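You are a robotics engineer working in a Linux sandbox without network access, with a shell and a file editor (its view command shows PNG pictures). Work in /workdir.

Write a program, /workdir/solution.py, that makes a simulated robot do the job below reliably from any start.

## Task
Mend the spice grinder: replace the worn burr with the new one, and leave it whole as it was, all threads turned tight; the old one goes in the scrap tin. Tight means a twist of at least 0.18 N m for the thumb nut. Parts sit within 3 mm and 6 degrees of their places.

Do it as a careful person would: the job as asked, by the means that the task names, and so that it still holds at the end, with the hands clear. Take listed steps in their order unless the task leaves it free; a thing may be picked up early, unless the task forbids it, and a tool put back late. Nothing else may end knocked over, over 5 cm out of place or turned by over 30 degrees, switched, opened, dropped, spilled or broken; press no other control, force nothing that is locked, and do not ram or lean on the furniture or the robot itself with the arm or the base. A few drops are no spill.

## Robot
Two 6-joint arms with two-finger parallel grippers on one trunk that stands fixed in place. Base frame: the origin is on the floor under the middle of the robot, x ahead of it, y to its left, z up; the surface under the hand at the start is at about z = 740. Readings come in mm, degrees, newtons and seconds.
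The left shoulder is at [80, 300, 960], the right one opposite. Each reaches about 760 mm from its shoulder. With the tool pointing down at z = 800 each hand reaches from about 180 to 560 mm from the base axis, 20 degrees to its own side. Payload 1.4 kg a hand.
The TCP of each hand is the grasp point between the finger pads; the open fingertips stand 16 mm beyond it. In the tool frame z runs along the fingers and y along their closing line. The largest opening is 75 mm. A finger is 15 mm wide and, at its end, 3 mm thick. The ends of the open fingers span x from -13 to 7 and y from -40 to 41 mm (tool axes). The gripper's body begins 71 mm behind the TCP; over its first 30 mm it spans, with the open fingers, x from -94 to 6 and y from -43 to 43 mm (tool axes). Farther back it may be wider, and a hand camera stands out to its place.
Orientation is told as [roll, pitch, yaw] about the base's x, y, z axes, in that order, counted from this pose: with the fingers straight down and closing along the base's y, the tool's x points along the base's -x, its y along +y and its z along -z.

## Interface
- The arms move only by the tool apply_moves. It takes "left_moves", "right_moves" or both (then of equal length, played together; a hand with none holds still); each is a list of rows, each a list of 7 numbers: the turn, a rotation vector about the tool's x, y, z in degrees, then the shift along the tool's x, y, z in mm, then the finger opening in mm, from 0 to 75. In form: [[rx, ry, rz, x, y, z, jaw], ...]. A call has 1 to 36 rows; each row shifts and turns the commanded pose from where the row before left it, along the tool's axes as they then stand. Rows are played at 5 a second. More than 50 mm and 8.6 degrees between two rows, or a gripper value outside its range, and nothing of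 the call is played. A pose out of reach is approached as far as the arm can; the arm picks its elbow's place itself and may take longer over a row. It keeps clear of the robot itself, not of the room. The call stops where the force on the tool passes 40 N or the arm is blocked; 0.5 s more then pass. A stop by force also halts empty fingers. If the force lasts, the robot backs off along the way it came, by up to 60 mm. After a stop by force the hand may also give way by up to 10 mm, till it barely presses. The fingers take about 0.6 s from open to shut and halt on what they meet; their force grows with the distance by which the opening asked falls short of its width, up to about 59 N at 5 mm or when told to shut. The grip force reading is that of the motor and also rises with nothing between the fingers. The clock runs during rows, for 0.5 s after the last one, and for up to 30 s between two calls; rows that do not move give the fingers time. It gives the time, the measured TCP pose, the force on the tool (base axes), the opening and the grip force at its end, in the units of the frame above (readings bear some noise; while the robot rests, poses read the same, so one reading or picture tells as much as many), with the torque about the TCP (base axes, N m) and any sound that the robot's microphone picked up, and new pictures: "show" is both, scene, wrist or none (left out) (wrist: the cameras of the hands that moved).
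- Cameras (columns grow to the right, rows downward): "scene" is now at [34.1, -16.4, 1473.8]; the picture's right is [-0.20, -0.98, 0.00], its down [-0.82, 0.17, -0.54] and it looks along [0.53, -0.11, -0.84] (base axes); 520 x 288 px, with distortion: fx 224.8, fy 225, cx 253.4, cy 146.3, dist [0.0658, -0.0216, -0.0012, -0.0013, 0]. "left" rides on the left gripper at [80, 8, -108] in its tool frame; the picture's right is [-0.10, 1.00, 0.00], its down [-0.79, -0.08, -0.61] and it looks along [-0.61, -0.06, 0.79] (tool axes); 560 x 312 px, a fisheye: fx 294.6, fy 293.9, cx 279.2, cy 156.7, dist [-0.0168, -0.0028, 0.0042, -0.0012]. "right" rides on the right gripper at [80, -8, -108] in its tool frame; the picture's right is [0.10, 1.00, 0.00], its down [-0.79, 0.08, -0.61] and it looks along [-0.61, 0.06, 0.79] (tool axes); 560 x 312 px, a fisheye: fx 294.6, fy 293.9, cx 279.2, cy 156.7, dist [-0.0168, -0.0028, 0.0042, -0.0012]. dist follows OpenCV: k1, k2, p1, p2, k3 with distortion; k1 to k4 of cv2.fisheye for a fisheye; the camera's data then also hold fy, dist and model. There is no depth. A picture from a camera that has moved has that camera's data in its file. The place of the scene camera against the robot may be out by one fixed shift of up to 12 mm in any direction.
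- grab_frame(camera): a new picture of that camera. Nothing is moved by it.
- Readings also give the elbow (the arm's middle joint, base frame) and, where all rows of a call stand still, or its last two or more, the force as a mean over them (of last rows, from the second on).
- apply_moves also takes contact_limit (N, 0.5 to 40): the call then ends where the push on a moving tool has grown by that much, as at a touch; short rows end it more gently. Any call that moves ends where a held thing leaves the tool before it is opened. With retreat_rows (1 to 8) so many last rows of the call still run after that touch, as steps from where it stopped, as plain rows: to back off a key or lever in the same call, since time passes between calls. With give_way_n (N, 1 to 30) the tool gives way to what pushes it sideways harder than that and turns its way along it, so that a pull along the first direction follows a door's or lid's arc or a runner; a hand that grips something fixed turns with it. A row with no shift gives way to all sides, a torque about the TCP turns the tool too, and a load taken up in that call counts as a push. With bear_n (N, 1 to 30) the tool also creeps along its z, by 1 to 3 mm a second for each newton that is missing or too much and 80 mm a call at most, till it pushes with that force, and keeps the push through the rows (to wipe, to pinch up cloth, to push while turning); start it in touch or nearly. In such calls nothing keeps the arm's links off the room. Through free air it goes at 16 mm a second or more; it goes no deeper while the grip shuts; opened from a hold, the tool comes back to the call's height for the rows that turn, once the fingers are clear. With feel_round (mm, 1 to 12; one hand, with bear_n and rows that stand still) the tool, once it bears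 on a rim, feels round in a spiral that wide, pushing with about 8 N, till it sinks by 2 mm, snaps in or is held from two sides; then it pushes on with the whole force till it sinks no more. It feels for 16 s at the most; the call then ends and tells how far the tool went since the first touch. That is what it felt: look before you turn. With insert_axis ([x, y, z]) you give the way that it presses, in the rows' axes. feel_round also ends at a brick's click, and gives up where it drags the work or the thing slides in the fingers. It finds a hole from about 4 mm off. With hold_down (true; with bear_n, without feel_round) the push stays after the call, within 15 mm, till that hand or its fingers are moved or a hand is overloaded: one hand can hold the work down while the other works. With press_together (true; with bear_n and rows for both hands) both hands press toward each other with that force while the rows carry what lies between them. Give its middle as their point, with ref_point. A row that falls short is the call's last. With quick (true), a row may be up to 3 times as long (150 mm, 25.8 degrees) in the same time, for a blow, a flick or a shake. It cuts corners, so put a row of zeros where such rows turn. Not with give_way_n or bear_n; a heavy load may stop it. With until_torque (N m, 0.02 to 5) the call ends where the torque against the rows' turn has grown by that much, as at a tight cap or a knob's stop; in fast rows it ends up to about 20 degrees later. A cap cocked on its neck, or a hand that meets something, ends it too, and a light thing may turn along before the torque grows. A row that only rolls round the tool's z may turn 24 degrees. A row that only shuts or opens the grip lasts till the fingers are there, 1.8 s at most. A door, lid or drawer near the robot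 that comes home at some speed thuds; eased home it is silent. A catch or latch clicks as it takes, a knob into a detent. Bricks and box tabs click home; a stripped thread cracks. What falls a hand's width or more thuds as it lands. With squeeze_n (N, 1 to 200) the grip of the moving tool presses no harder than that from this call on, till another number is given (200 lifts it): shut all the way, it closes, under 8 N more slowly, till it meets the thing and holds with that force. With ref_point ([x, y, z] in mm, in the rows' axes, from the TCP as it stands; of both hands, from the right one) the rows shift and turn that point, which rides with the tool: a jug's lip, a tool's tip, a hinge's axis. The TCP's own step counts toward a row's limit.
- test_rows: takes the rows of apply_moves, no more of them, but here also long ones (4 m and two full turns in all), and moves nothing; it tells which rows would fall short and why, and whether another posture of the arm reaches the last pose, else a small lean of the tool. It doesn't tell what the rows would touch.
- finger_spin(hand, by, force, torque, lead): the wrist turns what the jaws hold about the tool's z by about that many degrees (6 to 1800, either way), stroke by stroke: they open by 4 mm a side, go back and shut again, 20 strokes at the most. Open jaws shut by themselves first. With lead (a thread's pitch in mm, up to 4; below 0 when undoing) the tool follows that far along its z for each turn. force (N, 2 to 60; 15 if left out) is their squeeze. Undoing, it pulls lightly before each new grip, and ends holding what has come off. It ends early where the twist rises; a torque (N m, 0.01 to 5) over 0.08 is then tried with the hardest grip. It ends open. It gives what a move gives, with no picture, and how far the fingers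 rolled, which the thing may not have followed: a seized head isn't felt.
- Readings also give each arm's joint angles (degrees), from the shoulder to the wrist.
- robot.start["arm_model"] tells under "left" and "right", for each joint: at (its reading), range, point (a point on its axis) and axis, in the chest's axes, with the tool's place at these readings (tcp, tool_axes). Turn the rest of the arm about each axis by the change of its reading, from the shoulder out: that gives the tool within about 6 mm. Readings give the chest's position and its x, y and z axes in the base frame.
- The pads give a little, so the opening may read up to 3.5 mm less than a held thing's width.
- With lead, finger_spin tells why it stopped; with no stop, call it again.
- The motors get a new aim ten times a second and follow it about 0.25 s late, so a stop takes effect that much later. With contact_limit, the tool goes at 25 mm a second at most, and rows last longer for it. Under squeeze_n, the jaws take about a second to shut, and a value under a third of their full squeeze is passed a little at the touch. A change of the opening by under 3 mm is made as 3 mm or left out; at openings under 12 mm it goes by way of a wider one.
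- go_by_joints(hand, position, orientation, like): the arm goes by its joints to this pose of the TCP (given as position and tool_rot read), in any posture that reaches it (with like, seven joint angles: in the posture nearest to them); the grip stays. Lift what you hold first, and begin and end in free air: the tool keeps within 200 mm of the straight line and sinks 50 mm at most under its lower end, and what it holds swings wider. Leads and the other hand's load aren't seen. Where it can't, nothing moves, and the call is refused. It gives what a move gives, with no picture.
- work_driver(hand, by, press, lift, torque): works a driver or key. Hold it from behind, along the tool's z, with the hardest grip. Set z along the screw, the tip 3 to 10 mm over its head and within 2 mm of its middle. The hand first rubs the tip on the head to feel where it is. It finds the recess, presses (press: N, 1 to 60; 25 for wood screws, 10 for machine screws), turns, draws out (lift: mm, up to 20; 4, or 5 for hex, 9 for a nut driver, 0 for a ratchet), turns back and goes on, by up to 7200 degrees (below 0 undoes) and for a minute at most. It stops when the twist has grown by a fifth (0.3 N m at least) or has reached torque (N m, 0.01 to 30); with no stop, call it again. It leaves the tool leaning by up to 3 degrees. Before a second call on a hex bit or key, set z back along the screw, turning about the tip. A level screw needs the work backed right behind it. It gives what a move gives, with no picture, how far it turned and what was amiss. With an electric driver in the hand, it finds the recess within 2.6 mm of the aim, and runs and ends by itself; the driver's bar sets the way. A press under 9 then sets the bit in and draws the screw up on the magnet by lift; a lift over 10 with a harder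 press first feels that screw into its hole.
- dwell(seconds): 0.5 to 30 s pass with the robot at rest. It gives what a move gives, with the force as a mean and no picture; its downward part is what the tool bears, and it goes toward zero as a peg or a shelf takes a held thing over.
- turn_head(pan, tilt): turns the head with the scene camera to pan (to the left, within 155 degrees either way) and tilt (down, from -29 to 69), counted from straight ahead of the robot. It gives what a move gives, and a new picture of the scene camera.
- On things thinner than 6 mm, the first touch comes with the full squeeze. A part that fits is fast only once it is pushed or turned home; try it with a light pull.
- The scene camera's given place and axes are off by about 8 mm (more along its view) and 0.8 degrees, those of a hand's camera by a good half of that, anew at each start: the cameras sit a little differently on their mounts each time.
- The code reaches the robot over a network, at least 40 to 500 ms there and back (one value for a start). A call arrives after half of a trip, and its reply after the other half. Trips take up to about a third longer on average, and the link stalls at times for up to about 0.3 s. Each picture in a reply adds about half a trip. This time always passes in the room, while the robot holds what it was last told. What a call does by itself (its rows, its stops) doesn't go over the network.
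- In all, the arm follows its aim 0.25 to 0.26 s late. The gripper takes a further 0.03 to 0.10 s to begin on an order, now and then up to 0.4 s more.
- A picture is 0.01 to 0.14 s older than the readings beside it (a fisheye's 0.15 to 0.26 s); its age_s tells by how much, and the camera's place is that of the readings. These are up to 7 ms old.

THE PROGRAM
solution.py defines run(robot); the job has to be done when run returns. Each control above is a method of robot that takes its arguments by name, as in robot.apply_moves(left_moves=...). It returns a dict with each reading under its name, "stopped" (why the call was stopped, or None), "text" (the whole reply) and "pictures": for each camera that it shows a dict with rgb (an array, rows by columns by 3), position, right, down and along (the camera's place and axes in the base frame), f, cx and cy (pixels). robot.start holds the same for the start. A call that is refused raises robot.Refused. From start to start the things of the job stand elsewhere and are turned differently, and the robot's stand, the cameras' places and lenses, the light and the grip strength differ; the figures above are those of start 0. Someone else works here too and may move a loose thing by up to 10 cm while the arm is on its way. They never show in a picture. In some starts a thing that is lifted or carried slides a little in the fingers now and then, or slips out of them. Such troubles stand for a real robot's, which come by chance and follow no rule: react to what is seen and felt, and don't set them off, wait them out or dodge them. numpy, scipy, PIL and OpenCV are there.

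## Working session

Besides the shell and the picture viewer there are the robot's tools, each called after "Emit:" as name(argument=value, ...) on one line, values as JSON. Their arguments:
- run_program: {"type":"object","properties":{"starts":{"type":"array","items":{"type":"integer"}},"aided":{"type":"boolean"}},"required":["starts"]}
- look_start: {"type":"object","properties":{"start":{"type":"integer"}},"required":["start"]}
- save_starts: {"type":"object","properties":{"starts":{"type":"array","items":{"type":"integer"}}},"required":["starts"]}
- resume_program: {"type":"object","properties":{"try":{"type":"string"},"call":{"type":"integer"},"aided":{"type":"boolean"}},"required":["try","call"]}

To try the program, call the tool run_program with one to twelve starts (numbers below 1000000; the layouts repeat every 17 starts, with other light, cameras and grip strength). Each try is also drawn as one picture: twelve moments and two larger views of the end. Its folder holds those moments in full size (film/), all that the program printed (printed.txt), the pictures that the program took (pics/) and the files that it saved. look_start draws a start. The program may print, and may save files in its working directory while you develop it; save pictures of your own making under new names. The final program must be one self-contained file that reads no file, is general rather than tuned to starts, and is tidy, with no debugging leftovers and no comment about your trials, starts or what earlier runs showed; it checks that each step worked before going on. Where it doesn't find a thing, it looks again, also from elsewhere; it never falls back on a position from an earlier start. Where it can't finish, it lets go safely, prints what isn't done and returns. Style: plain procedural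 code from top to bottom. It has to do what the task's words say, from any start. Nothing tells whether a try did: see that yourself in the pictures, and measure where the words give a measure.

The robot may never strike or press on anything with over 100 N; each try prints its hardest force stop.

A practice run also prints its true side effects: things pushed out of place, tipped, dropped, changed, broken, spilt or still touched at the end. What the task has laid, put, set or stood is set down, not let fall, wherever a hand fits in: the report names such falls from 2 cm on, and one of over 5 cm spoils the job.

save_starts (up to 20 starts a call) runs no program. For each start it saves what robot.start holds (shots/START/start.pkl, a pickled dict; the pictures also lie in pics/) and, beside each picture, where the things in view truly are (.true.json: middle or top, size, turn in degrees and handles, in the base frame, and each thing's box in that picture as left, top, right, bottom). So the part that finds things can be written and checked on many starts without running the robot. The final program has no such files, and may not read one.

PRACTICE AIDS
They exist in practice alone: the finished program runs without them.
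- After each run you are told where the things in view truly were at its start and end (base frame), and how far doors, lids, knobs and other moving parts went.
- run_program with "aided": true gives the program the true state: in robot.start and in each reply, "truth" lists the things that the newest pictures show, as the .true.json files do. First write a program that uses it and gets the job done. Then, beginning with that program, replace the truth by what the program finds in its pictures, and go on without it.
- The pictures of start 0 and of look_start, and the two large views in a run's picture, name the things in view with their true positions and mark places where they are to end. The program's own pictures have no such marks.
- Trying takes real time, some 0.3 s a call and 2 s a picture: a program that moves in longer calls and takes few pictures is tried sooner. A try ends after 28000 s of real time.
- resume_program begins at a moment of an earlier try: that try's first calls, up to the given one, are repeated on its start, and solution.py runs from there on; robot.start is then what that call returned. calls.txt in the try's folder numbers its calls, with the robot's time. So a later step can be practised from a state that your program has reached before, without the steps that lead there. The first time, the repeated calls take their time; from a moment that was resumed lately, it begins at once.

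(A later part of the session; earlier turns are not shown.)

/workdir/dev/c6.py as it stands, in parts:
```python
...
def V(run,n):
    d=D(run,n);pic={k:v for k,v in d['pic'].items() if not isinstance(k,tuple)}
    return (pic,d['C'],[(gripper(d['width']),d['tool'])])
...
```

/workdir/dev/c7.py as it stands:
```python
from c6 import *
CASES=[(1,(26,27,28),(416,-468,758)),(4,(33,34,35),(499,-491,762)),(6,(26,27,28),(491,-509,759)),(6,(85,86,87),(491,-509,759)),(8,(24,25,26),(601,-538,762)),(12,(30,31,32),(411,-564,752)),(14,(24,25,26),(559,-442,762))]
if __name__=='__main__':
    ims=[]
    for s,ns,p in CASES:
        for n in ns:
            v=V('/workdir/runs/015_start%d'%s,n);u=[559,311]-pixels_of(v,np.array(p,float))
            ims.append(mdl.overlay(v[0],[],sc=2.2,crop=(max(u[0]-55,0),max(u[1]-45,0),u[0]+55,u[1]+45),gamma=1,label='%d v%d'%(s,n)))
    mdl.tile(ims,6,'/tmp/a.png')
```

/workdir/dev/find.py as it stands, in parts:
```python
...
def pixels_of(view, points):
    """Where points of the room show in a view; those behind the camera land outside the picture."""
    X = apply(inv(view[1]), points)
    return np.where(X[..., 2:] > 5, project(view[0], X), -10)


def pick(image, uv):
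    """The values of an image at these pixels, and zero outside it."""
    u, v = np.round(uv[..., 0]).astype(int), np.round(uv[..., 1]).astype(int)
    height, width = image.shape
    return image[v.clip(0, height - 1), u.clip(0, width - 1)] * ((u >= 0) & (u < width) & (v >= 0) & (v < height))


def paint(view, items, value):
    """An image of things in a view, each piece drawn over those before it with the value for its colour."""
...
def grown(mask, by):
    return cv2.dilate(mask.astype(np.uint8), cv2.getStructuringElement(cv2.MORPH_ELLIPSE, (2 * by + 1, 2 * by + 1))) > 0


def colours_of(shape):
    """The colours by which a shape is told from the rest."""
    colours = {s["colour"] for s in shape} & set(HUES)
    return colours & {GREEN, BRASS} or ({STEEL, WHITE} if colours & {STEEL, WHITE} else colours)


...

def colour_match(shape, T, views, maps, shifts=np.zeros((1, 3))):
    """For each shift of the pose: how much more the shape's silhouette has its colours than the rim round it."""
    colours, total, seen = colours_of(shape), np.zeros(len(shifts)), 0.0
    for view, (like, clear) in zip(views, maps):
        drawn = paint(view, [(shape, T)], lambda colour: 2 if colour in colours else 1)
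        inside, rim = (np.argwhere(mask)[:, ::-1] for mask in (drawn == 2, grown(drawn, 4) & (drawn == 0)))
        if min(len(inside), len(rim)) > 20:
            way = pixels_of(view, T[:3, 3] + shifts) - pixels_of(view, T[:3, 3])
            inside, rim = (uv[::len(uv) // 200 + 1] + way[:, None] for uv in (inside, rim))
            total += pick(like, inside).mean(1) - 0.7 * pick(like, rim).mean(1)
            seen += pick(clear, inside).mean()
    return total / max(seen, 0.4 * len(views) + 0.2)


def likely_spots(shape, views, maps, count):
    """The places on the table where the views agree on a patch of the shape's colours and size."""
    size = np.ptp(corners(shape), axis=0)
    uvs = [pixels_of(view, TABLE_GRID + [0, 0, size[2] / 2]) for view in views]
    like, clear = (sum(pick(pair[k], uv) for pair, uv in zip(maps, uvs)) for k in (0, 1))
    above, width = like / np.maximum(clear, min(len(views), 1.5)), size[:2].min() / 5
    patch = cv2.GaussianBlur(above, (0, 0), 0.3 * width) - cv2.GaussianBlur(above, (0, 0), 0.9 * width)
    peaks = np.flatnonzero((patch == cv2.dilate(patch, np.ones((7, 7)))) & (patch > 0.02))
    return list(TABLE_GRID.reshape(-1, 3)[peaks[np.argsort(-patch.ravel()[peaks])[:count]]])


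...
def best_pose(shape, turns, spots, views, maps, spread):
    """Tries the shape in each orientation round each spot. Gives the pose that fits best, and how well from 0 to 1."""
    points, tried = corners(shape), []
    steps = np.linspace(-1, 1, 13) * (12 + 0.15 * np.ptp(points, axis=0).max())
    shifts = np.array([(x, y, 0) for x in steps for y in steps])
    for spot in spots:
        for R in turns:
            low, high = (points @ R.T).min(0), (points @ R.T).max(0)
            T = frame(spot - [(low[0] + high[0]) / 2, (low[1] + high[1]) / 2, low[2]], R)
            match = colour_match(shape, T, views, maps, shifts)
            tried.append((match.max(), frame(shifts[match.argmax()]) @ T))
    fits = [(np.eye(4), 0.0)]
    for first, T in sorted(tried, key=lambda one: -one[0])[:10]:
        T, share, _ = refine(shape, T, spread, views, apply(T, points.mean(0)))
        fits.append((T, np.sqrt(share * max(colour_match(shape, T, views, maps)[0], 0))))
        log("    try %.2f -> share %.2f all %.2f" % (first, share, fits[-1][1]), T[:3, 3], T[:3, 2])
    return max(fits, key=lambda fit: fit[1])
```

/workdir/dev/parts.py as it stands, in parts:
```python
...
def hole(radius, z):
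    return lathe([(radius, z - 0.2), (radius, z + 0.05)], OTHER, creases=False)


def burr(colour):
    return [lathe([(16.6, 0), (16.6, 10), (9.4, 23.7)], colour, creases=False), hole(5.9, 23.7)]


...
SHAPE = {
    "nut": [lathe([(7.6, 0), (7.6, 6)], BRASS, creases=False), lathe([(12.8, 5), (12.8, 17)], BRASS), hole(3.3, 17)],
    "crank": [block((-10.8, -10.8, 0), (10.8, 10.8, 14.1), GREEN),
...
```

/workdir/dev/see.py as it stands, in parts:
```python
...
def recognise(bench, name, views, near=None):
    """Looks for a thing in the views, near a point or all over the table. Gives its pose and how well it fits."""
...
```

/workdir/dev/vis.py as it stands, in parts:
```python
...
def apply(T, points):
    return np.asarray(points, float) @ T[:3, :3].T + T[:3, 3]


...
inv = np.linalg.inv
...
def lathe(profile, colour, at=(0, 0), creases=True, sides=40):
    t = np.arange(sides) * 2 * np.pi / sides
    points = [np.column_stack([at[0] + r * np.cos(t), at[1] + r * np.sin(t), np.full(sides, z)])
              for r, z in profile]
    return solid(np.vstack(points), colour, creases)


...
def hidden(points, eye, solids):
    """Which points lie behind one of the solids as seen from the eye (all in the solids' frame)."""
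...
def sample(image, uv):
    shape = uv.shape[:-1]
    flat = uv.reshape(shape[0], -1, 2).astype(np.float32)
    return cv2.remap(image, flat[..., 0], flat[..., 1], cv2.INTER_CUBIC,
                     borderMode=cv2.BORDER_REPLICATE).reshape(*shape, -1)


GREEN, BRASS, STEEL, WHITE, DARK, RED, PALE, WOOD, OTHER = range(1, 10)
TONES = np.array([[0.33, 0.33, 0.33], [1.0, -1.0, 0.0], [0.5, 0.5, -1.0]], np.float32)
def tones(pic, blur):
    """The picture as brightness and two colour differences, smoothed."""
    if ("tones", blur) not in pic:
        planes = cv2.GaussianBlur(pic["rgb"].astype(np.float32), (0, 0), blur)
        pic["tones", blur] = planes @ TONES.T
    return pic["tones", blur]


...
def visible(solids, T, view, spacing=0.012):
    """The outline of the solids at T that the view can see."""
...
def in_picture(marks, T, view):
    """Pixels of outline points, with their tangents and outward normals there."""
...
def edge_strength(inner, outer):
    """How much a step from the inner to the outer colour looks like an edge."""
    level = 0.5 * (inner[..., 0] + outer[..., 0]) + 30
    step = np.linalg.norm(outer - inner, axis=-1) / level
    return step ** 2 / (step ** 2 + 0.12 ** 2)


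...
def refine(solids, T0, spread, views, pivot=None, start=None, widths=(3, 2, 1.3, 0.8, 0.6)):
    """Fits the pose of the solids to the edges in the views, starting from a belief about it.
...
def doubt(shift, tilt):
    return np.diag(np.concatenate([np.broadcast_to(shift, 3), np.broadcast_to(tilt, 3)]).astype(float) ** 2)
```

```bash
cd /workdir/dev && python3 - <<'E'
import re
s=open('vis.py').read()
s=s.replace("GREEN, BRASS, STEEL, WHITE, DARK, RED, PALE, WOOD, OTHER = range(1, 10)","GREEN, BRASS, STEEL, WHITE, DARK, RED, PALE, WOOD, BORE, OTHER = range(1, 11)")
open('vis.py','w').write(s)
s=open('parts.py').read()
s=s.replace('''    return lathe([(radius, z - 0.2), (radius, z + 0.05)], OTHER, creases=False)''','''    """The mouth of a bore in the top of a part at that height, or in its underside at zero."""
    return lathe([(radius, z - 0.2), (radius, z + 0.05)] if z else [(radius, -0.05), (radius, 0.2)], BORE, creases=False)''')
s=s.replace("creases=False), hole(5.9, 23.7)]","creases=False), hole(5.9, 23.7), hole(5.9, 0)]")
s=s.replace("BRASS), hole(3.3, 17)],","BRASS),\n            hole(3.3, 17), hole(3.3, 0)],")
open('parts.py','w').write(s)
s=open('find.py').read()
old=s[s.index("def colour_match"):s.index("def likely_spots")]
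new='''def colour_match(shape, T, views, maps, shifts=np.zeros((1, 3))):
    """For each shift of the pose: how much more the shape's silhouette has its colours than its bores and the rim round it."""
    colours, total, seen = colours_of(shape), np.zeros(len(shifts)), 0.0
    for view, (like, clear) in zip(views, maps):
        eye = apply(inv(T), view[1][:3, 3])
        showing = [s for s in shape if s["colour"] != BORE or not hidden(s["middle"][None], eye, shape)[0]]
        drawn = paint(view, [(showing, T)], lambda colour: 2 if colour in colours else 3 if colour == BORE else 1)
        inside, rim, bore = (np.argwhere(mask)[:, ::-1] for mask in (drawn == 2, grown(drawn, 4) & (drawn == 0), drawn == 3))
        if min(len(inside), len(rim)) > 20:
            way = pixels_of(view, T[:3, 3] + shifts) - pixels_of(view, T[:3, 3])
            inside, rim, bore = (uv[::len(uv) // 200 + 1] + way[:, None] for uv in (inside, rim, bore))
            total += pick(like, inside).mean(1) - 0.7 * pick(like, rim).mean(1)
            if bore.shape[1] > 20 and WHITE in colours:
                total += 0.25 * (0.7 * pick(like, inside).mean(1) - pick(like, bore).mean(1))
            seen += pick(clear, inside).mean()
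    return total / max(seen, 0.4 * len(views) + 0.2)


'''
s=s.replace(old,new)
old=s[s.index("    fits = [(np.eye(4), 0.0)]"):]
new='''    fits, taken = [(np.eye(4), 0.0)], []
    for first, T in sorted(tried, key=lambda one: -one[0]):
        rest = tuple(T[2, :3].round(2))
        if len(taken) < 12 and taken.count(rest) < (4 if len(turns) > 24 else 10):
            taken.append(rest)
            pivot = apply(T, points.mean(0))
            T = refine(shape, T, spread, views, pivot)[0]
            showing = [(view, count) for view in views for count in [len(visible(shape, T, view))] if count]
            share = sum(count * refine(shape, T, doubt(2.5, 1), [view], pivot)[1] for view, count in showing)
            share /= sum(count for _, count in showing) + 1
            fits.append((T, np.sqrt(share * max(colour_match(shape, T, views, maps)[0], 0))))
            log("    try %.2f -> share %.2f all %.2f" % (first, share, fits[-1][1]), T[:3, 3], T[:3, 2])
    return max(fits, key=lambda fit: fit[1])
'''
s=s.replace(old,new)
open('find.py','w').write(s)
E
cat > c8.py <<'E'
from c7 import *
import find,see,dbg
L=[]
find.log=lambda *a:L.append(' '.join(map(str,a)));see.log=lambda *a:None;dbg.draws=lambda *a:None
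for s,ns,p in CASES:
    run='/workdir/runs/015_start%d'%s
    _,_,arm,(bench,)=pickle.load(open(run+'/cp_02_crank.pkl','rb'));bench.places.pop('new burr')
    views=[V(run,n) for n in ns];L.clear();t=time.time()
    T,fit=recognise(bench,'new burr',views,np.array(p,float))
    print(s,ns,round(fit,2),T[:3,3],T[:3,2],'%.1fs'%(time.time()-t))
    if len(sys.argv)>1: print('\n'.join(L))
E
python3 c8.py 1
```

```text
1 (26, 27, 28) 0.73 [ 416.08 -468.33  748.12] [-0.05 -0.43  0.9 ] 6.2s
    try 0.73 -> share 0.75 all 0.73 [ 416.08 -468.33  748.12] [-0.05 -0.43  0.9 ]
    try 0.71 -> share 0.55 all 0.61 [ 419.32 -467.71  747.26] [-0.17 -0.46  0.87]
    try 0.70 -> share 0.73 all 0.72 [ 415.57 -467.87  747.78] [ 0.02 -0.45  0.89]
    try 0.70 -> share 0.62 all 0.67 [ 417.69 -468.18  748.11] [-0.14 -0.44  0.89]
    try 0.70 -> share 0.41 all 0.51 [ 423.78 -469.37  754.7 ] [-0.98 -0.19  0.01]
    try 0.69 -> share 0.41 all 0.50 [ 423.55 -469.02  754.66] [-0.97 -0.23  0.01]
    try 0.68 -> share 0.32 all 0.44 [ 418.68 -463.26  755.22] [-0.36 -0.93 -0.03]
    try 0.68 -> share 0.44 all 0.54 [ 424.71 -470.61  755.05] [-1.    0.03 -0.  ]
    try 0.67 -> share 0.43 all 0.51 [ 410.85 -466.98  757.88] [ 0.77 -0.43 -0.47]
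    try 0.67 -> share 0.33 all 0.45 [ 420.98 -474.44  760.04] [-0.73  0.54 -0.42]
    try 0.67 -> share 0.33 all 0.45 [ 421.04 -474.46  760.09] [-0.73  0.53 -0.42]
    try 0.67 -> share 0.32 all 0.44 [ 420.95 -471.54  760.46] [-0.83  0.27 -0.49]
4 (33, 34, 35) 0.65 [ 498.8  -493.5   750.64] [-0.01 -0.02  1.  ] 6.4s
    try 0.70 -> share 0.32 all 0.41 [ 495.03 -490.51  752.85] [ 0.44 -0.22  0.87]
    try 0.70 -> share 0.34 all 0.43 [ 496.07 -489.92  753.98] [ 0.32 -0.32  0.89]
    try 0.70 -> share 0.32 all 0.41 [ 495.5  -491.56  752.33] [ 0.5  -0.11  0.86]
    try 0.69 -> share 0.33 all 0.42 [ 496.44 -489.15  753.73] [ 0.21 -0.41  0.89]
    try 0.64 -> share 0.25 all 0.38 [ 504.09 -495.07  759.51] [-0.76  0.43 -0.49]
    try 0.63 -> share 0.24 all 0.39 [ 504.4  -494.15  758.44] [-0.83  0.3  -0.48]
    try 0.62 -> share 0.67 all 0.65 [ 498.86 -493.45  750.64] [-0.01 -0.02  1.  ]
    try 0.61 -> share 0.27 all 0.40 [ 502.88 -494.64  760.74] [-0.73  0.45 -0.51]
    try 0.60 -> share 0.29 all 0.42 [ 505.5  -493.84  758.15] [-0.86  0.17 -0.48]
    try 0.60 -> share 0.67 all 0.65 [ 498.8  -493.5   750.64] [-0.01 -0.02  1.  ]
    try 0.57 -> share 0.29 all 0.40 [ 504.26 -486.41  757.36] [-0.45 -0.89 -0.  ]
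    try 0.57 -> share 0.27 all 0.39 [ 500.28 -495.69  758.28] [-0.5   0.87 -0.03]
6 (26, 27, 28) 0.51 [ 500.24 -509.3   752.29] [-0.95 -0.31  0.02] 7.7s
    try 0.70 -> share 0.30 all 0.43 [ 489.87 -504.45  753.86] [ 0.17 -0.43  0.89]
    try 0.70 -> share 0.31 all 0.42 [ 491.63 -503.54  752.29] [-0.09 -0.45  0.89]
    try 0.69 -> share 0.37 all 0.51 [ 499.03 -509.36  753.56] [-0.95 -0.31  0.01]
    try 0.68 -> share 0.27 all 0.39 [ 485.41 -503.14  755.21] [ 0.39 -0.26  0.88]
    try 0.68 -> share 0.30 all 0.42 [ 483.95 -504.63  755.07] [ 0.45 -0.09  0.89]
    try 0.68 -> share 0.36 all 0.47 [ 498.65 -512.73  759.9 ] [-0.87  0.14 -0.48]
    try 0.67 -> share 0.42 all 0.50 [ 501.88 -509.03  754.51] [-1.   -0.02  0.08]
    try 0.67 -> share 0.39 all 0.51 [ 500.24 -509.3   752.29] [-0.95 -0.31  0.02]
    try 0.66 -> share 0.23 all 0.38 [ 496.36 -509.79  756.9 ] [-0.74  0.44 -0.5 ]
    try 0.66 -> share 0.39 all 0.49 [ 493.56 -510.97  748.26] [-0.05 -0.05  1.  ]
    try 0.65 -> share 0.36 all 0.48 [ 498.78 -512.84  759.87] [-0.87  0.15 -0.47]
    try 0.65 -> share 0.21 all 0.37 [ 496.82 -509.    757.93] [-0.84  0.3  -0.45]
6 (85, 86, 87) 0.51 [ 500.48 -509.    752.86] [-0.95 -0.3  -0.02] 8.2s
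    try 0.71 -> share 0.41 all 0.50 [ 502.65 -509.05  754.52] [-1.   -0.02  0.05]
    try 0.70 -> share 0.30 all 0.42 [ 489.9  -504.15  753.48] [ 0.18 -0.4   0.9 ]
    try 0.69 -> share 0.33 all 0.44 [ 489.76 -504.36  753.62] [ 0.25 -0.4   0.88]
    try 0.69 -> share 0.30 all 0.42 [ 490.27 -504.16  753.56] [ 0.16 -0.43  0.89]
    try 0.69 -> share 0.28 all 0.40 [ 490.01 -504.31  753.4 ] [ 0.19 -0.39  0.9 ]
    try 0.69 -> share 0.40 all 0.51 [ 500.48 -509.    752.86] [-0.95 -0.3  -0.02]
    try 0.67 -> share 0.34 all 0.43 [ 496.7  -505.02  754.11] [-0.47 -0.88  0.01]
    try 0.67 -> share 0.32 all 0.42 [ 498.3  -514.96  759.92] [-0.76  0.47 -0.44]
    try 0.66 -> share 0.31 all 0.44 [ 499.03 -513.21  759.4 ] [-0.85  0.21 -0.49]
    try 0.66 -> share 0.40 all 0.51 [ 500.18 -509.15  752.84] [-0.96 -0.29 -0.  ]
    try 0.65 -> share 0.29 all 0.43 [ 501.93 -507.7   756.54] [-0.81 -0.39 -0.43]
    try 0.65 -> share 0.40 all 0.50 [ 494.02 -510.79  748.35] [-0.06 -0.05  1.  ]
8 (24, 25, 26) 0.71 [ 607.26 -545.28  750.66] [-0.02  0.01  1.  ] 5.9s
    try 0.74 -> share 0.48 all 0.52 [ 604.31 -543.55  752.79] [ 0.38 -0.17  0.91]
    try 0.73 -> share 0.48 all 0.52 [ 604.2  -543.15  752.94] [ 0.37 -0.23  0.9 ]
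    try 0.72 -> share 0.44 all 0.49 [ 602.8  -540.81  753.93] [ 0.26 -0.33  0.91]
    try 0.70 -> share 0.46 all 0.50 [ 604.64 -544.87  752.41] [ 0.43 -0.06  0.9 ]
    try 0.68 -> share 0.44 all 0.54 [ 610.89 -545.39  758.87] [-0.87  0.04 -0.5 ]
    try 0.68 -> share 0.45 all 0.55 [ 611.28 -547.11  758.66] [-0.76  0.41 -0.5 ]
    try 0.67 -> share 0.46 all 0.55 [ 611.47 -546.73  759.1 ] [-0.8   0.32 -0.52]
    try 0.65 -> share 0.43 all 0.52 [ 612.23 -547.28  757.91] [-0.91  0.41 -0.02]
    try 0.65 -> share 0.76 all 0.71 [ 607.26 -545.28  750.66] [-0.02  0.01  1.  ]
    try 0.64 -> share 0.46 all 0.55 [ 610.22 -547.56  759.28] [-0.69  0.53 -0.5 ]
    try 0.63 -> share 0.47 all 0.54 [ 601.79 -542.91  757.21] [ 0.94 -0.33 -0.02]
    try 0.63 -> share 0.47 all 0.52 [ 611.15 -552.36  756.23] [-0.37  0.93  0.  ]
12 (30, 31, 32) 0.75 [ 410.63 -568.37  742.88] [0.   0.03 1.  ] 4.1s
    try 0.76 -> share 0.47 all 0.60 [ 411.66 -569.18  745.97] [-0.15  0.31  0.94]
    try 0.75 -> share 0.42 all 0.55 [ 410.28 -571.05  743.89] [0.04 0.43 0.9 ]
    try 0.75 -> share 0.41 all 0.52 [ 408.6  -566.35  744.47] [ 0.39 -0.23  0.89]
    try 0.74 -> share 0.41 all 0.52 [ 408.57 -566.5   744.56] [ 0.39 -0.23  0.89]
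    try 0.70 -> share 0.74 all 0.75 [ 410.63 -568.37  742.88] [0.   0.03 1.  ]
    try 0.68 -> share 0.39 all 0.52 [ 413.28 -570.02  751.31] [-0.6   0.8   0.01]
    try 0.67 -> share 0.30 all 0.45 [ 410.08 -555.66  760.33] [-0.36 -0.8  -0.48]
    try 0.67 -> share 0.38 all 0.51 [ 413.29 -569.91  751.29] [-0.61  0.79  0.03]
    try 0.66 -> share 0.32 all 0.46 [ 409.87 -571.3   753.76] [-0.2   0.98  0.02]
    try 0.66 -> share 0.32 all 0.46 [ 409.86 -556.86  759.66] [-0.31 -0.79 -0.52]
    try 0.66 -> share 0.38 all 0.53 [ 408.25 -560.29  755.76] [ 0.21 -0.86 -0.47]
    try 0.66 -> share 0.42 all 0.54 [ 413.94 -569.81  751.29] [-0.69  0.73  0.02]
14 (24, 25, 26) 0.65 [ 561.47 -442.25  748.34] [-0.02 -0.02  1.  ] 6.5s
    try 0.67 -> share 0.36 all 0.47 [ 558.54 -439.47  750.57] [ 0.32 -0.3   0.9 ]
    try 0.67 -> share 0.40 all 0.49 [ 558.46 -440.54  750.5 ] [ 0.4  -0.2   0.89]
    try 0.66 -> share 0.38 all 0.48 [ 558.23 -440.46  750.74] [ 0.41 -0.19  0.89]
    try 0.66 -> share 0.37 all 0.47 [ 559.24 -438.75  751.13] [ 0.18 -0.39  0.9 ]
    try 0.63 -> share 0.67 all 0.64 [ 561.47 -442.24  748.34] [-0.02 -0.02  1.  ]
    try 0.63 -> share 0.68 all 0.65 [ 561.47 -442.25  748.34] [-0.02 -0.02  1.  ]
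    try 0.57 -> share 0.39 all 0.45 [ 567.65 -438.68  755.87] [-0.87 -0.5   0.02]
    try 0.56 -> share 0.41 all 0.45 [ 568.26 -438.81  755.28] [-0.88 -0.48  0.07]
    try 0.55 -> share 0.40 all 0.45 [ 569.66 -440.85  755.19] [-0.97 -0.24 -0.  ]
    try 0.55 -> share 0.34 all 0.43 [ 558.11 -435.66  756.76] [ 0.4  -0.92  0.04]
    try 0.54 -> share 0.33 all 0.42 [ 556.7  -439.26  758.72] [ 0.78 -0.41 -0.48]
    try 0.54 -> share 0.39 all 0.45 [ 555.96 -439.94  759.68] [ 0.85 -0.24 -0.47]
```

```bash
cd /workdir/dev && python3 - <<'E'
s=open('find.py').read()
old=s[s.index("def colour_match"):s.index("def likely_spots")]
new='''def colour_match(shape, T, views, maps, shifts=np.zeros((1, 3))):
    """For each shift of the pose: how much more the shape's silhouette has its colours than the rim round it."""
    colours, total, seen = colours_of(shape), np.zeros(len(shifts)), 0.0
    for view, (like, clear) in zip(views, maps):
        drawn = paint(view, [([s for s in shape if s["colour"] != BORE], T)], lambda colour: 2 if colour in colours else 1)
        inside, rim = (np.argwhere(mask)[:, ::-1] for mask in (drawn == 2, grown(drawn, 4) & (drawn == 0)))
        if min(len(inside), len(rim)) > 20:
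            way = pixels_of(view, T[:3, 3] + shifts) - pixels_of(view, T[:3, 3])
            inside, rim = (uv[::len(uv) // 200 + 1] + way[:, None] for uv in (inside, rim))
            total += pick(like, inside).mean(1) - 0.7 * pick(like, rim).mean(1)
            seen += pick(clear, inside).mean()
    return total / max(seen, 0.4 * len(views) + 0.2)


def edge_match(shape, T, views):
    """A quick measure of how well the outline lies on edges, when it may slide by some pixels in each view."""
    slides = np.array([(u, v) for u in np.linspace(-9, 9, 13) for v in np.linspace(-9, 9, 13)])
    total, count = 0.0, 1
    for view in views:
        marks = visible(shape, T, view, 0.02)
        if (marks[:, 9] > 0).any():
            uv, _, normal = in_picture(marks[marks[:, 9] > 0], T, view)
            inner, outer = (sample(tones(view[0], 1.2), uv + slides[:, None] + side * normal) for side in (-1.5, 1.5))
            total, count = total + edge_strength(inner, outer).sum(1).max(), count + len(uv)
    return total / count


'''
s=s.replace(old,new)
old=s[s.index("    fits, taken = "):]
new='''    tried = sorted(tried, key=lambda one: -one[0])[:150]
    tried = [(max(match, 0) * edge_match(shape, T, views) ** 2, T) for match, T in tried]
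    fits = [(np.eye(4), 0.0)]
    for first, T in sorted(tried, key=lambda one: -one[0])[:8]:
        pivot = apply(T, points.mean(0))
        T = refine(shape, T, spread, views, pivot)[0]
        counts = [len(visible(shape, T, view)) for view in views]
        share = sum(count * refine(shape, T, doubt(2.5, 1), [view], pivot)[1] for view, count in zip(views, counts)) / (sum(counts) + 1)
        fits.append((T, np.sqrt(share * max(colour_match(shape, T, views, maps)[0], 0))))
        log("    try %.2f -> share %.2f all %.2f" % (first, share, fits[-1][1]), T[:3, 3], T[:3, 2])
    return max(fits, key=lambda fit: fit[1])
'''
s=s.replace(old,new)
open('find.py','w').write(s)
E
python3 c8.py 1
```

```text
1 (26, 27, 28) 0.78 [ 416.06 -468.42  748.03] [-0.04 -0.43  0.9 ] 4.7s
    try 0.47 -> share 0.73 all 0.76 [ 415.62 -467.92  747.84] [ 0.01 -0.45  0.89]
    try 0.46 -> share 0.75 all 0.78 [ 416.08 -468.33  748.12] [-0.05 -0.43  0.9 ]
    try 0.46 -> share 0.55 all 0.66 [ 419.32 -467.71  747.26] [-0.17 -0.46  0.87]
    try 0.45 -> share 0.73 all 0.76 [ 415.57 -467.87  747.78] [ 0.02 -0.45  0.89]
    try 0.44 -> share 0.62 all 0.70 [ 417.69 -468.18  748.11] [-0.14 -0.44  0.89]
    try 0.44 -> share 0.55 all 0.65 [ 420.28 -468.75  747.  ] [-0.27 -0.28  0.92]
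    try 0.44 -> share 0.75 all 0.78 [ 416.06 -468.42  748.03] [-0.04 -0.43  0.9 ]
    try 0.42 -> share 0.74 all 0.76 [ 415.57 -468.27  747.73] [ 0.02 -0.43  0.9 ]
4 (33, 34, 35) 0.69 [ 498.8  -493.5   750.64] [-0.01 -0.02  1.  ] 4.6s
    try 0.30 -> share 0.67 all 0.69 [ 498.86 -493.45  750.64] [-0.01 -0.02  1.  ]
    try 0.27 -> share 0.67 all 0.69 [ 498.8  -493.5   750.64] [-0.01 -0.02  1.  ]
    try 0.23 -> share 0.30 all 0.44 [ 501.44 -493.9   752.69] [-0.49  0.25  0.84]
    try 0.21 -> share 0.33 all 0.45 [ 498.85 -496.08  751.15] [0.05 0.51 0.86]
    try 0.21 -> share 0.34 all 0.46 [ 501.03 -495.37  751.57] [-0.37  0.36  0.86]
    try 0.21 -> share 0.29 all 0.42 [ 502.61 -495.76  749.28] [-0.12  0.45  0.88]
    try 0.21 -> share 0.32 all 0.45 [ 501.85 -493.68  751.92] [-0.5   0.06  0.86]
    try 0.21 -> share 0.31 all 0.44 [ 501.92 -493.74  751.74] [-0.5   0.06  0.86]
6 (26, 27, 28) 0.71 [ 495.81 -509.96  749.7 ] [-0.42 -0.27  0.87] 6.5s
    try 0.38 -> share 0.63 all 0.64 [ 500.54 -508.13  747.66] [-0.35 -0.29  0.89]
    try 0.37 -> share 0.69 all 0.70 [ 495.54 -509.61  749.51] [-0.4  -0.29  0.87]
    try 0.37 -> share 0.60 all 0.62 [ 496.75 -510.27  747.93] [-0.42 -0.1   0.9 ]
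    try 0.37 -> share 0.70 all 0.71 [ 495.81 -509.96  749.7 ] [-0.42 -0.27  0.87]
    try 0.36 -> share 0.46 all 0.56 [ 496.01 -508.91  747.98] [-0.28 -0.4   0.87]
    try 0.36 -> share 0.70 all 0.71 [ 495.74 -509.7   749.62] [-0.41 -0.28  0.87]
    try 0.36 -> share 0.69 all 0.70 [ 495.68 -509.9   749.48] [-0.41 -0.27  0.87]
    try 0.34 -> share 0.61 all 0.65 [ 495.78 -509.43  749.34] [-0.39 -0.33  0.86]
6 (85, 86, 87) 0.71 [ 496.07 -509.57  749.62] [-0.42 -0.28  0.86] 6.2s
    try 0.40 -> share 0.68 all 0.65 [ 499.62 -508.55  745.38] [-0.38 -0.27  0.88]
    try 0.39 -> share 0.72 all 0.71 [ 496.02 -509.72  749.53] [-0.42 -0.27  0.87]
    try 0.38 -> share 0.60 all 0.65 [ 495.87 -510.46  749.93] [-0.43 -0.13  0.9 ]
    try 0.37 -> share 0.71 all 0.71 [ 496.07 -509.57  749.62] [-0.42 -0.28  0.86]
    try 0.37 -> share 0.70 all 0.70 [ 495.97 -509.58  749.6 ] [-0.41 -0.28  0.87]
    try 0.37 -> share 0.60 all 0.63 [ 497.28 -509.94  748.36] [-0.47 -0.11  0.88]
    try 0.36 -> share 0.68 all 0.68 [ 496.17 -509.47  749.42] [-0.42 -0.3   0.85]
    try 0.33 -> share 0.70 all 0.70 [ 496.08 -509.62  749.52] [-0.42 -0.28  0.86]
8 (24, 25, 26) 0.75 [ 607.26 -545.28  750.66] [-0.02  0.01  1.  ] 5.1s
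    try 0.45 -> share 0.76 all 0.75 [ 607.26 -545.28  750.66] [-0.02  0.01  1.  ]
    try 0.43 -> share 0.60 all 0.59 [ 618.18 -546.64  743.3 ] [-0.01 -0.02  1.  ]
    try 0.42 -> share 0.49 all 0.58 [ 609.86 -546.81  751.97] [-0.4   0.27  0.88]
    try 0.39 -> share 0.49 all 0.58 [ 609.92 -546.3   752.25] [-0.43  0.17  0.88]
    try 0.39 -> share 0.46 all 0.56 [ 612.05 -544.55  751.2 ] [-0.48 -0.11  0.87]
    try 0.39 -> share 0.44 all 0.54 [ 612.93 -544.49  750.3 ] [-0.47 -0.13  0.87]
    try 0.38 -> share 0.44 all 0.55 [ 611.96 -543.85  750.94] [-0.44 -0.25  0.86]
    try 0.37 -> share 0.47 all 0.57 [ 617.27 -543.69  756.42] [-0.97 -0.26  0.04]
12 (30, 31, 32) 0.78 [ 410.63 -568.37  742.88] [0.   0.03 1.  ] 4.1s
    try 0.48 -> share 0.74 all 0.78 [ 410.63 -568.37  742.88] [0.   0.03 1.  ]
    try 0.46 -> share 0.73 all 0.78 [ 410.54 -568.39  742.87] [0.02 0.04 1.  ]
    try 0.41 -> share 0.45 all 0.59 [ 412.36 -569.9   745.4 ] [-0.29  0.35  0.89]
    try 0.41 -> share 0.45 all 0.60 [ 413.73 -568.82  744.65] [-0.43  0.12  0.9 ]
    try 0.41 -> share 0.47 all 0.63 [ 411.66 -569.18  745.97] [-0.15  0.31  0.94]
    try 0.41 -> share 0.42 all 0.58 [ 410.28 -571.05  743.89] [0.04 0.43 0.9 ]
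    try 0.40 -> share 0.43 all 0.58 [ 412.91 -569.63  745.17] [-0.34  0.29  0.89]
    try 0.39 -> share 0.44 all 0.59 [ 413.06 -569.91  745.56] [-0.34  0.35  0.87]
14 (24, 25, 26) 0.67 [ 561.47 -442.25  748.34] [-0.02 -0.02  1.  ] 5.1s
    try 0.35 -> share 0.67 all 0.67 [ 561.47 -442.24  748.34] [-0.02 -0.02  1.  ]
    try 0.33 -> share 0.68 all 0.67 [ 561.47 -442.25  748.34] [-0.02 -0.02  1.  ]
    try 0.31 -> share 0.32 all 0.42 [ 564.22 -438.84  741.89] [0.01 0.04 1.  ]
    try 0.30 -> share 0.33 all 0.43 [ 564.34 -438.67  741.69] [0.01 0.03 1.  ]
    try 0.27 -> share 0.42 all 0.51 [ 567.87 -442.78  755.56] [-0.98  0.17  0.06]
    try 0.27 -> share 0.43 all 0.51 [ 567.8  -442.77  755.62] [-0.98  0.17  0.07]
    try 0.25 -> share 0.42 all 0.51 [ 567.81 -442.79  755.59] [-0.98  0.18  0.06]
    try 0.24 -> share 0.37 all 0.48 [ 564.16 -442.2   749.58] [-0.48  0.06  0.88]
```

```bash
cd /workdir/dev && python3 - <<'E'
import json,glob,numpy as np
for s in range(17):
    th={}
    for f in glob.glob('/workdir/shots/%d/pics/*.true.json'%s):
        for x in json.load(open(f))['things']:
            if 'centre' in x: th.setdefault(x['name'],x)
    g=np.array(th['thumb nut']['centre'][:2]);L=[v for k,v in th.items() if 'leaflet' in k]
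    if s==0: print(L)
    f=lambda n:[int(v) for v in np.array(th[n]['centre'][:2])-g] if n in th else None
    print(s,g,int(th['thumb nut']['yaw']),'leaf',f(L[0]['name']) if L else None,L and (L[0]['yaw'],L[0].get('size'),L[0]['tilt']),'tin',f('scrap tin'),'burr',f('new burr'),'board',f('spares board'))
E
```

```text
[{'name': 'spice grinder leaflet', 'centre': [708.0, -267.0, 873.0], 'size': [420.0, 193.0, 265.0], 'yaw': -91.0, 'tilt': 0, 'foot_top_z': [740.0, 1005.0], 'box': [221, 30, 337, 124]}]
0 [ 424. -258.] -116 leaf [284, -9] (-91.0, [420.0, 193.0, 265.0], 0) tin [121, 346] burr [-13, -277] board [30, -227]
1 [ 476. -156.] -82 leaf [194, 9] (-86.0, [420.0, 193.0, 265.0], 0) tin [109, 344] burr [-61, -315] board [-26, -254]
2 [ 542. -263.] -121 leaf None [] tin [27, 353] burr [-8, -229] board [-21, -265]
3 [ 528. -193.] -111 leaf None [] tin [44, 336] burr [42, -327] board [-21, -294]
4 [ 496. -269.] -91 leaf None [] tin [79, 366] burr [-58, -245] board [-18, -212]
5 [ 480. -166.] -109 leaf [246, 32] (-99.0, [420.0, 193.0, 265.0], 0) tin [85, 353] burr [-31, -276] board [-13, -231]
6 [ 460. -233.] -95 leaf None [] tin [105, 390] burr [31, -277] board [66, -212]
7 [ 519. -196.] -84 leaf [229, 113] (-95.0, [420.0, 193.0, 265.0], 0) tin [-7, 270] burr [-4, -247] board [-69, -264]
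8 [ 483. -210.] -125 leaf None [] tin [153, 271] burr [117, -331] board [67, -300]
9 [ 484. -157.] -73 leaf None [] tin [47, 361] burr [-60, -269] board [-13, -222]
10 [ 438. -210.] -142 leaf [353, 142] (-102.0, [420.0, 193.0, 265.0], 0) tin [138, 295] burr [112, -227] board [68, -253]
11 [ 456. -162.] -66 leaf [290, 66] (-80.0, [420.0, 193.0, 265.0], 0) tin [76, 316] burr [38, -243] board [-6, -248]
12 [ 387. -228.] -85 leaf None [] tin [187, 373] burr [91, -293] board [71, -233]
13 [ 493. -112.] -121 leaf [237, 92] (-93.0, [420.0, 193.0, 265.0], 0) tin [56, 298] burr [21, -230] board [-20, -263]
14 [ 499. -139.] -121 leaf None [] tin [130, 292] burr [60, -303] board [76, -273]
15 [ 528. -272.] -91 leaf None [] tin [60, 348] burr [-22, -244] board [5, -204]
16 [ 484. -193.] -127 leaf None [] tin [186, 205] burr [99, -467] board [90, -434]
```

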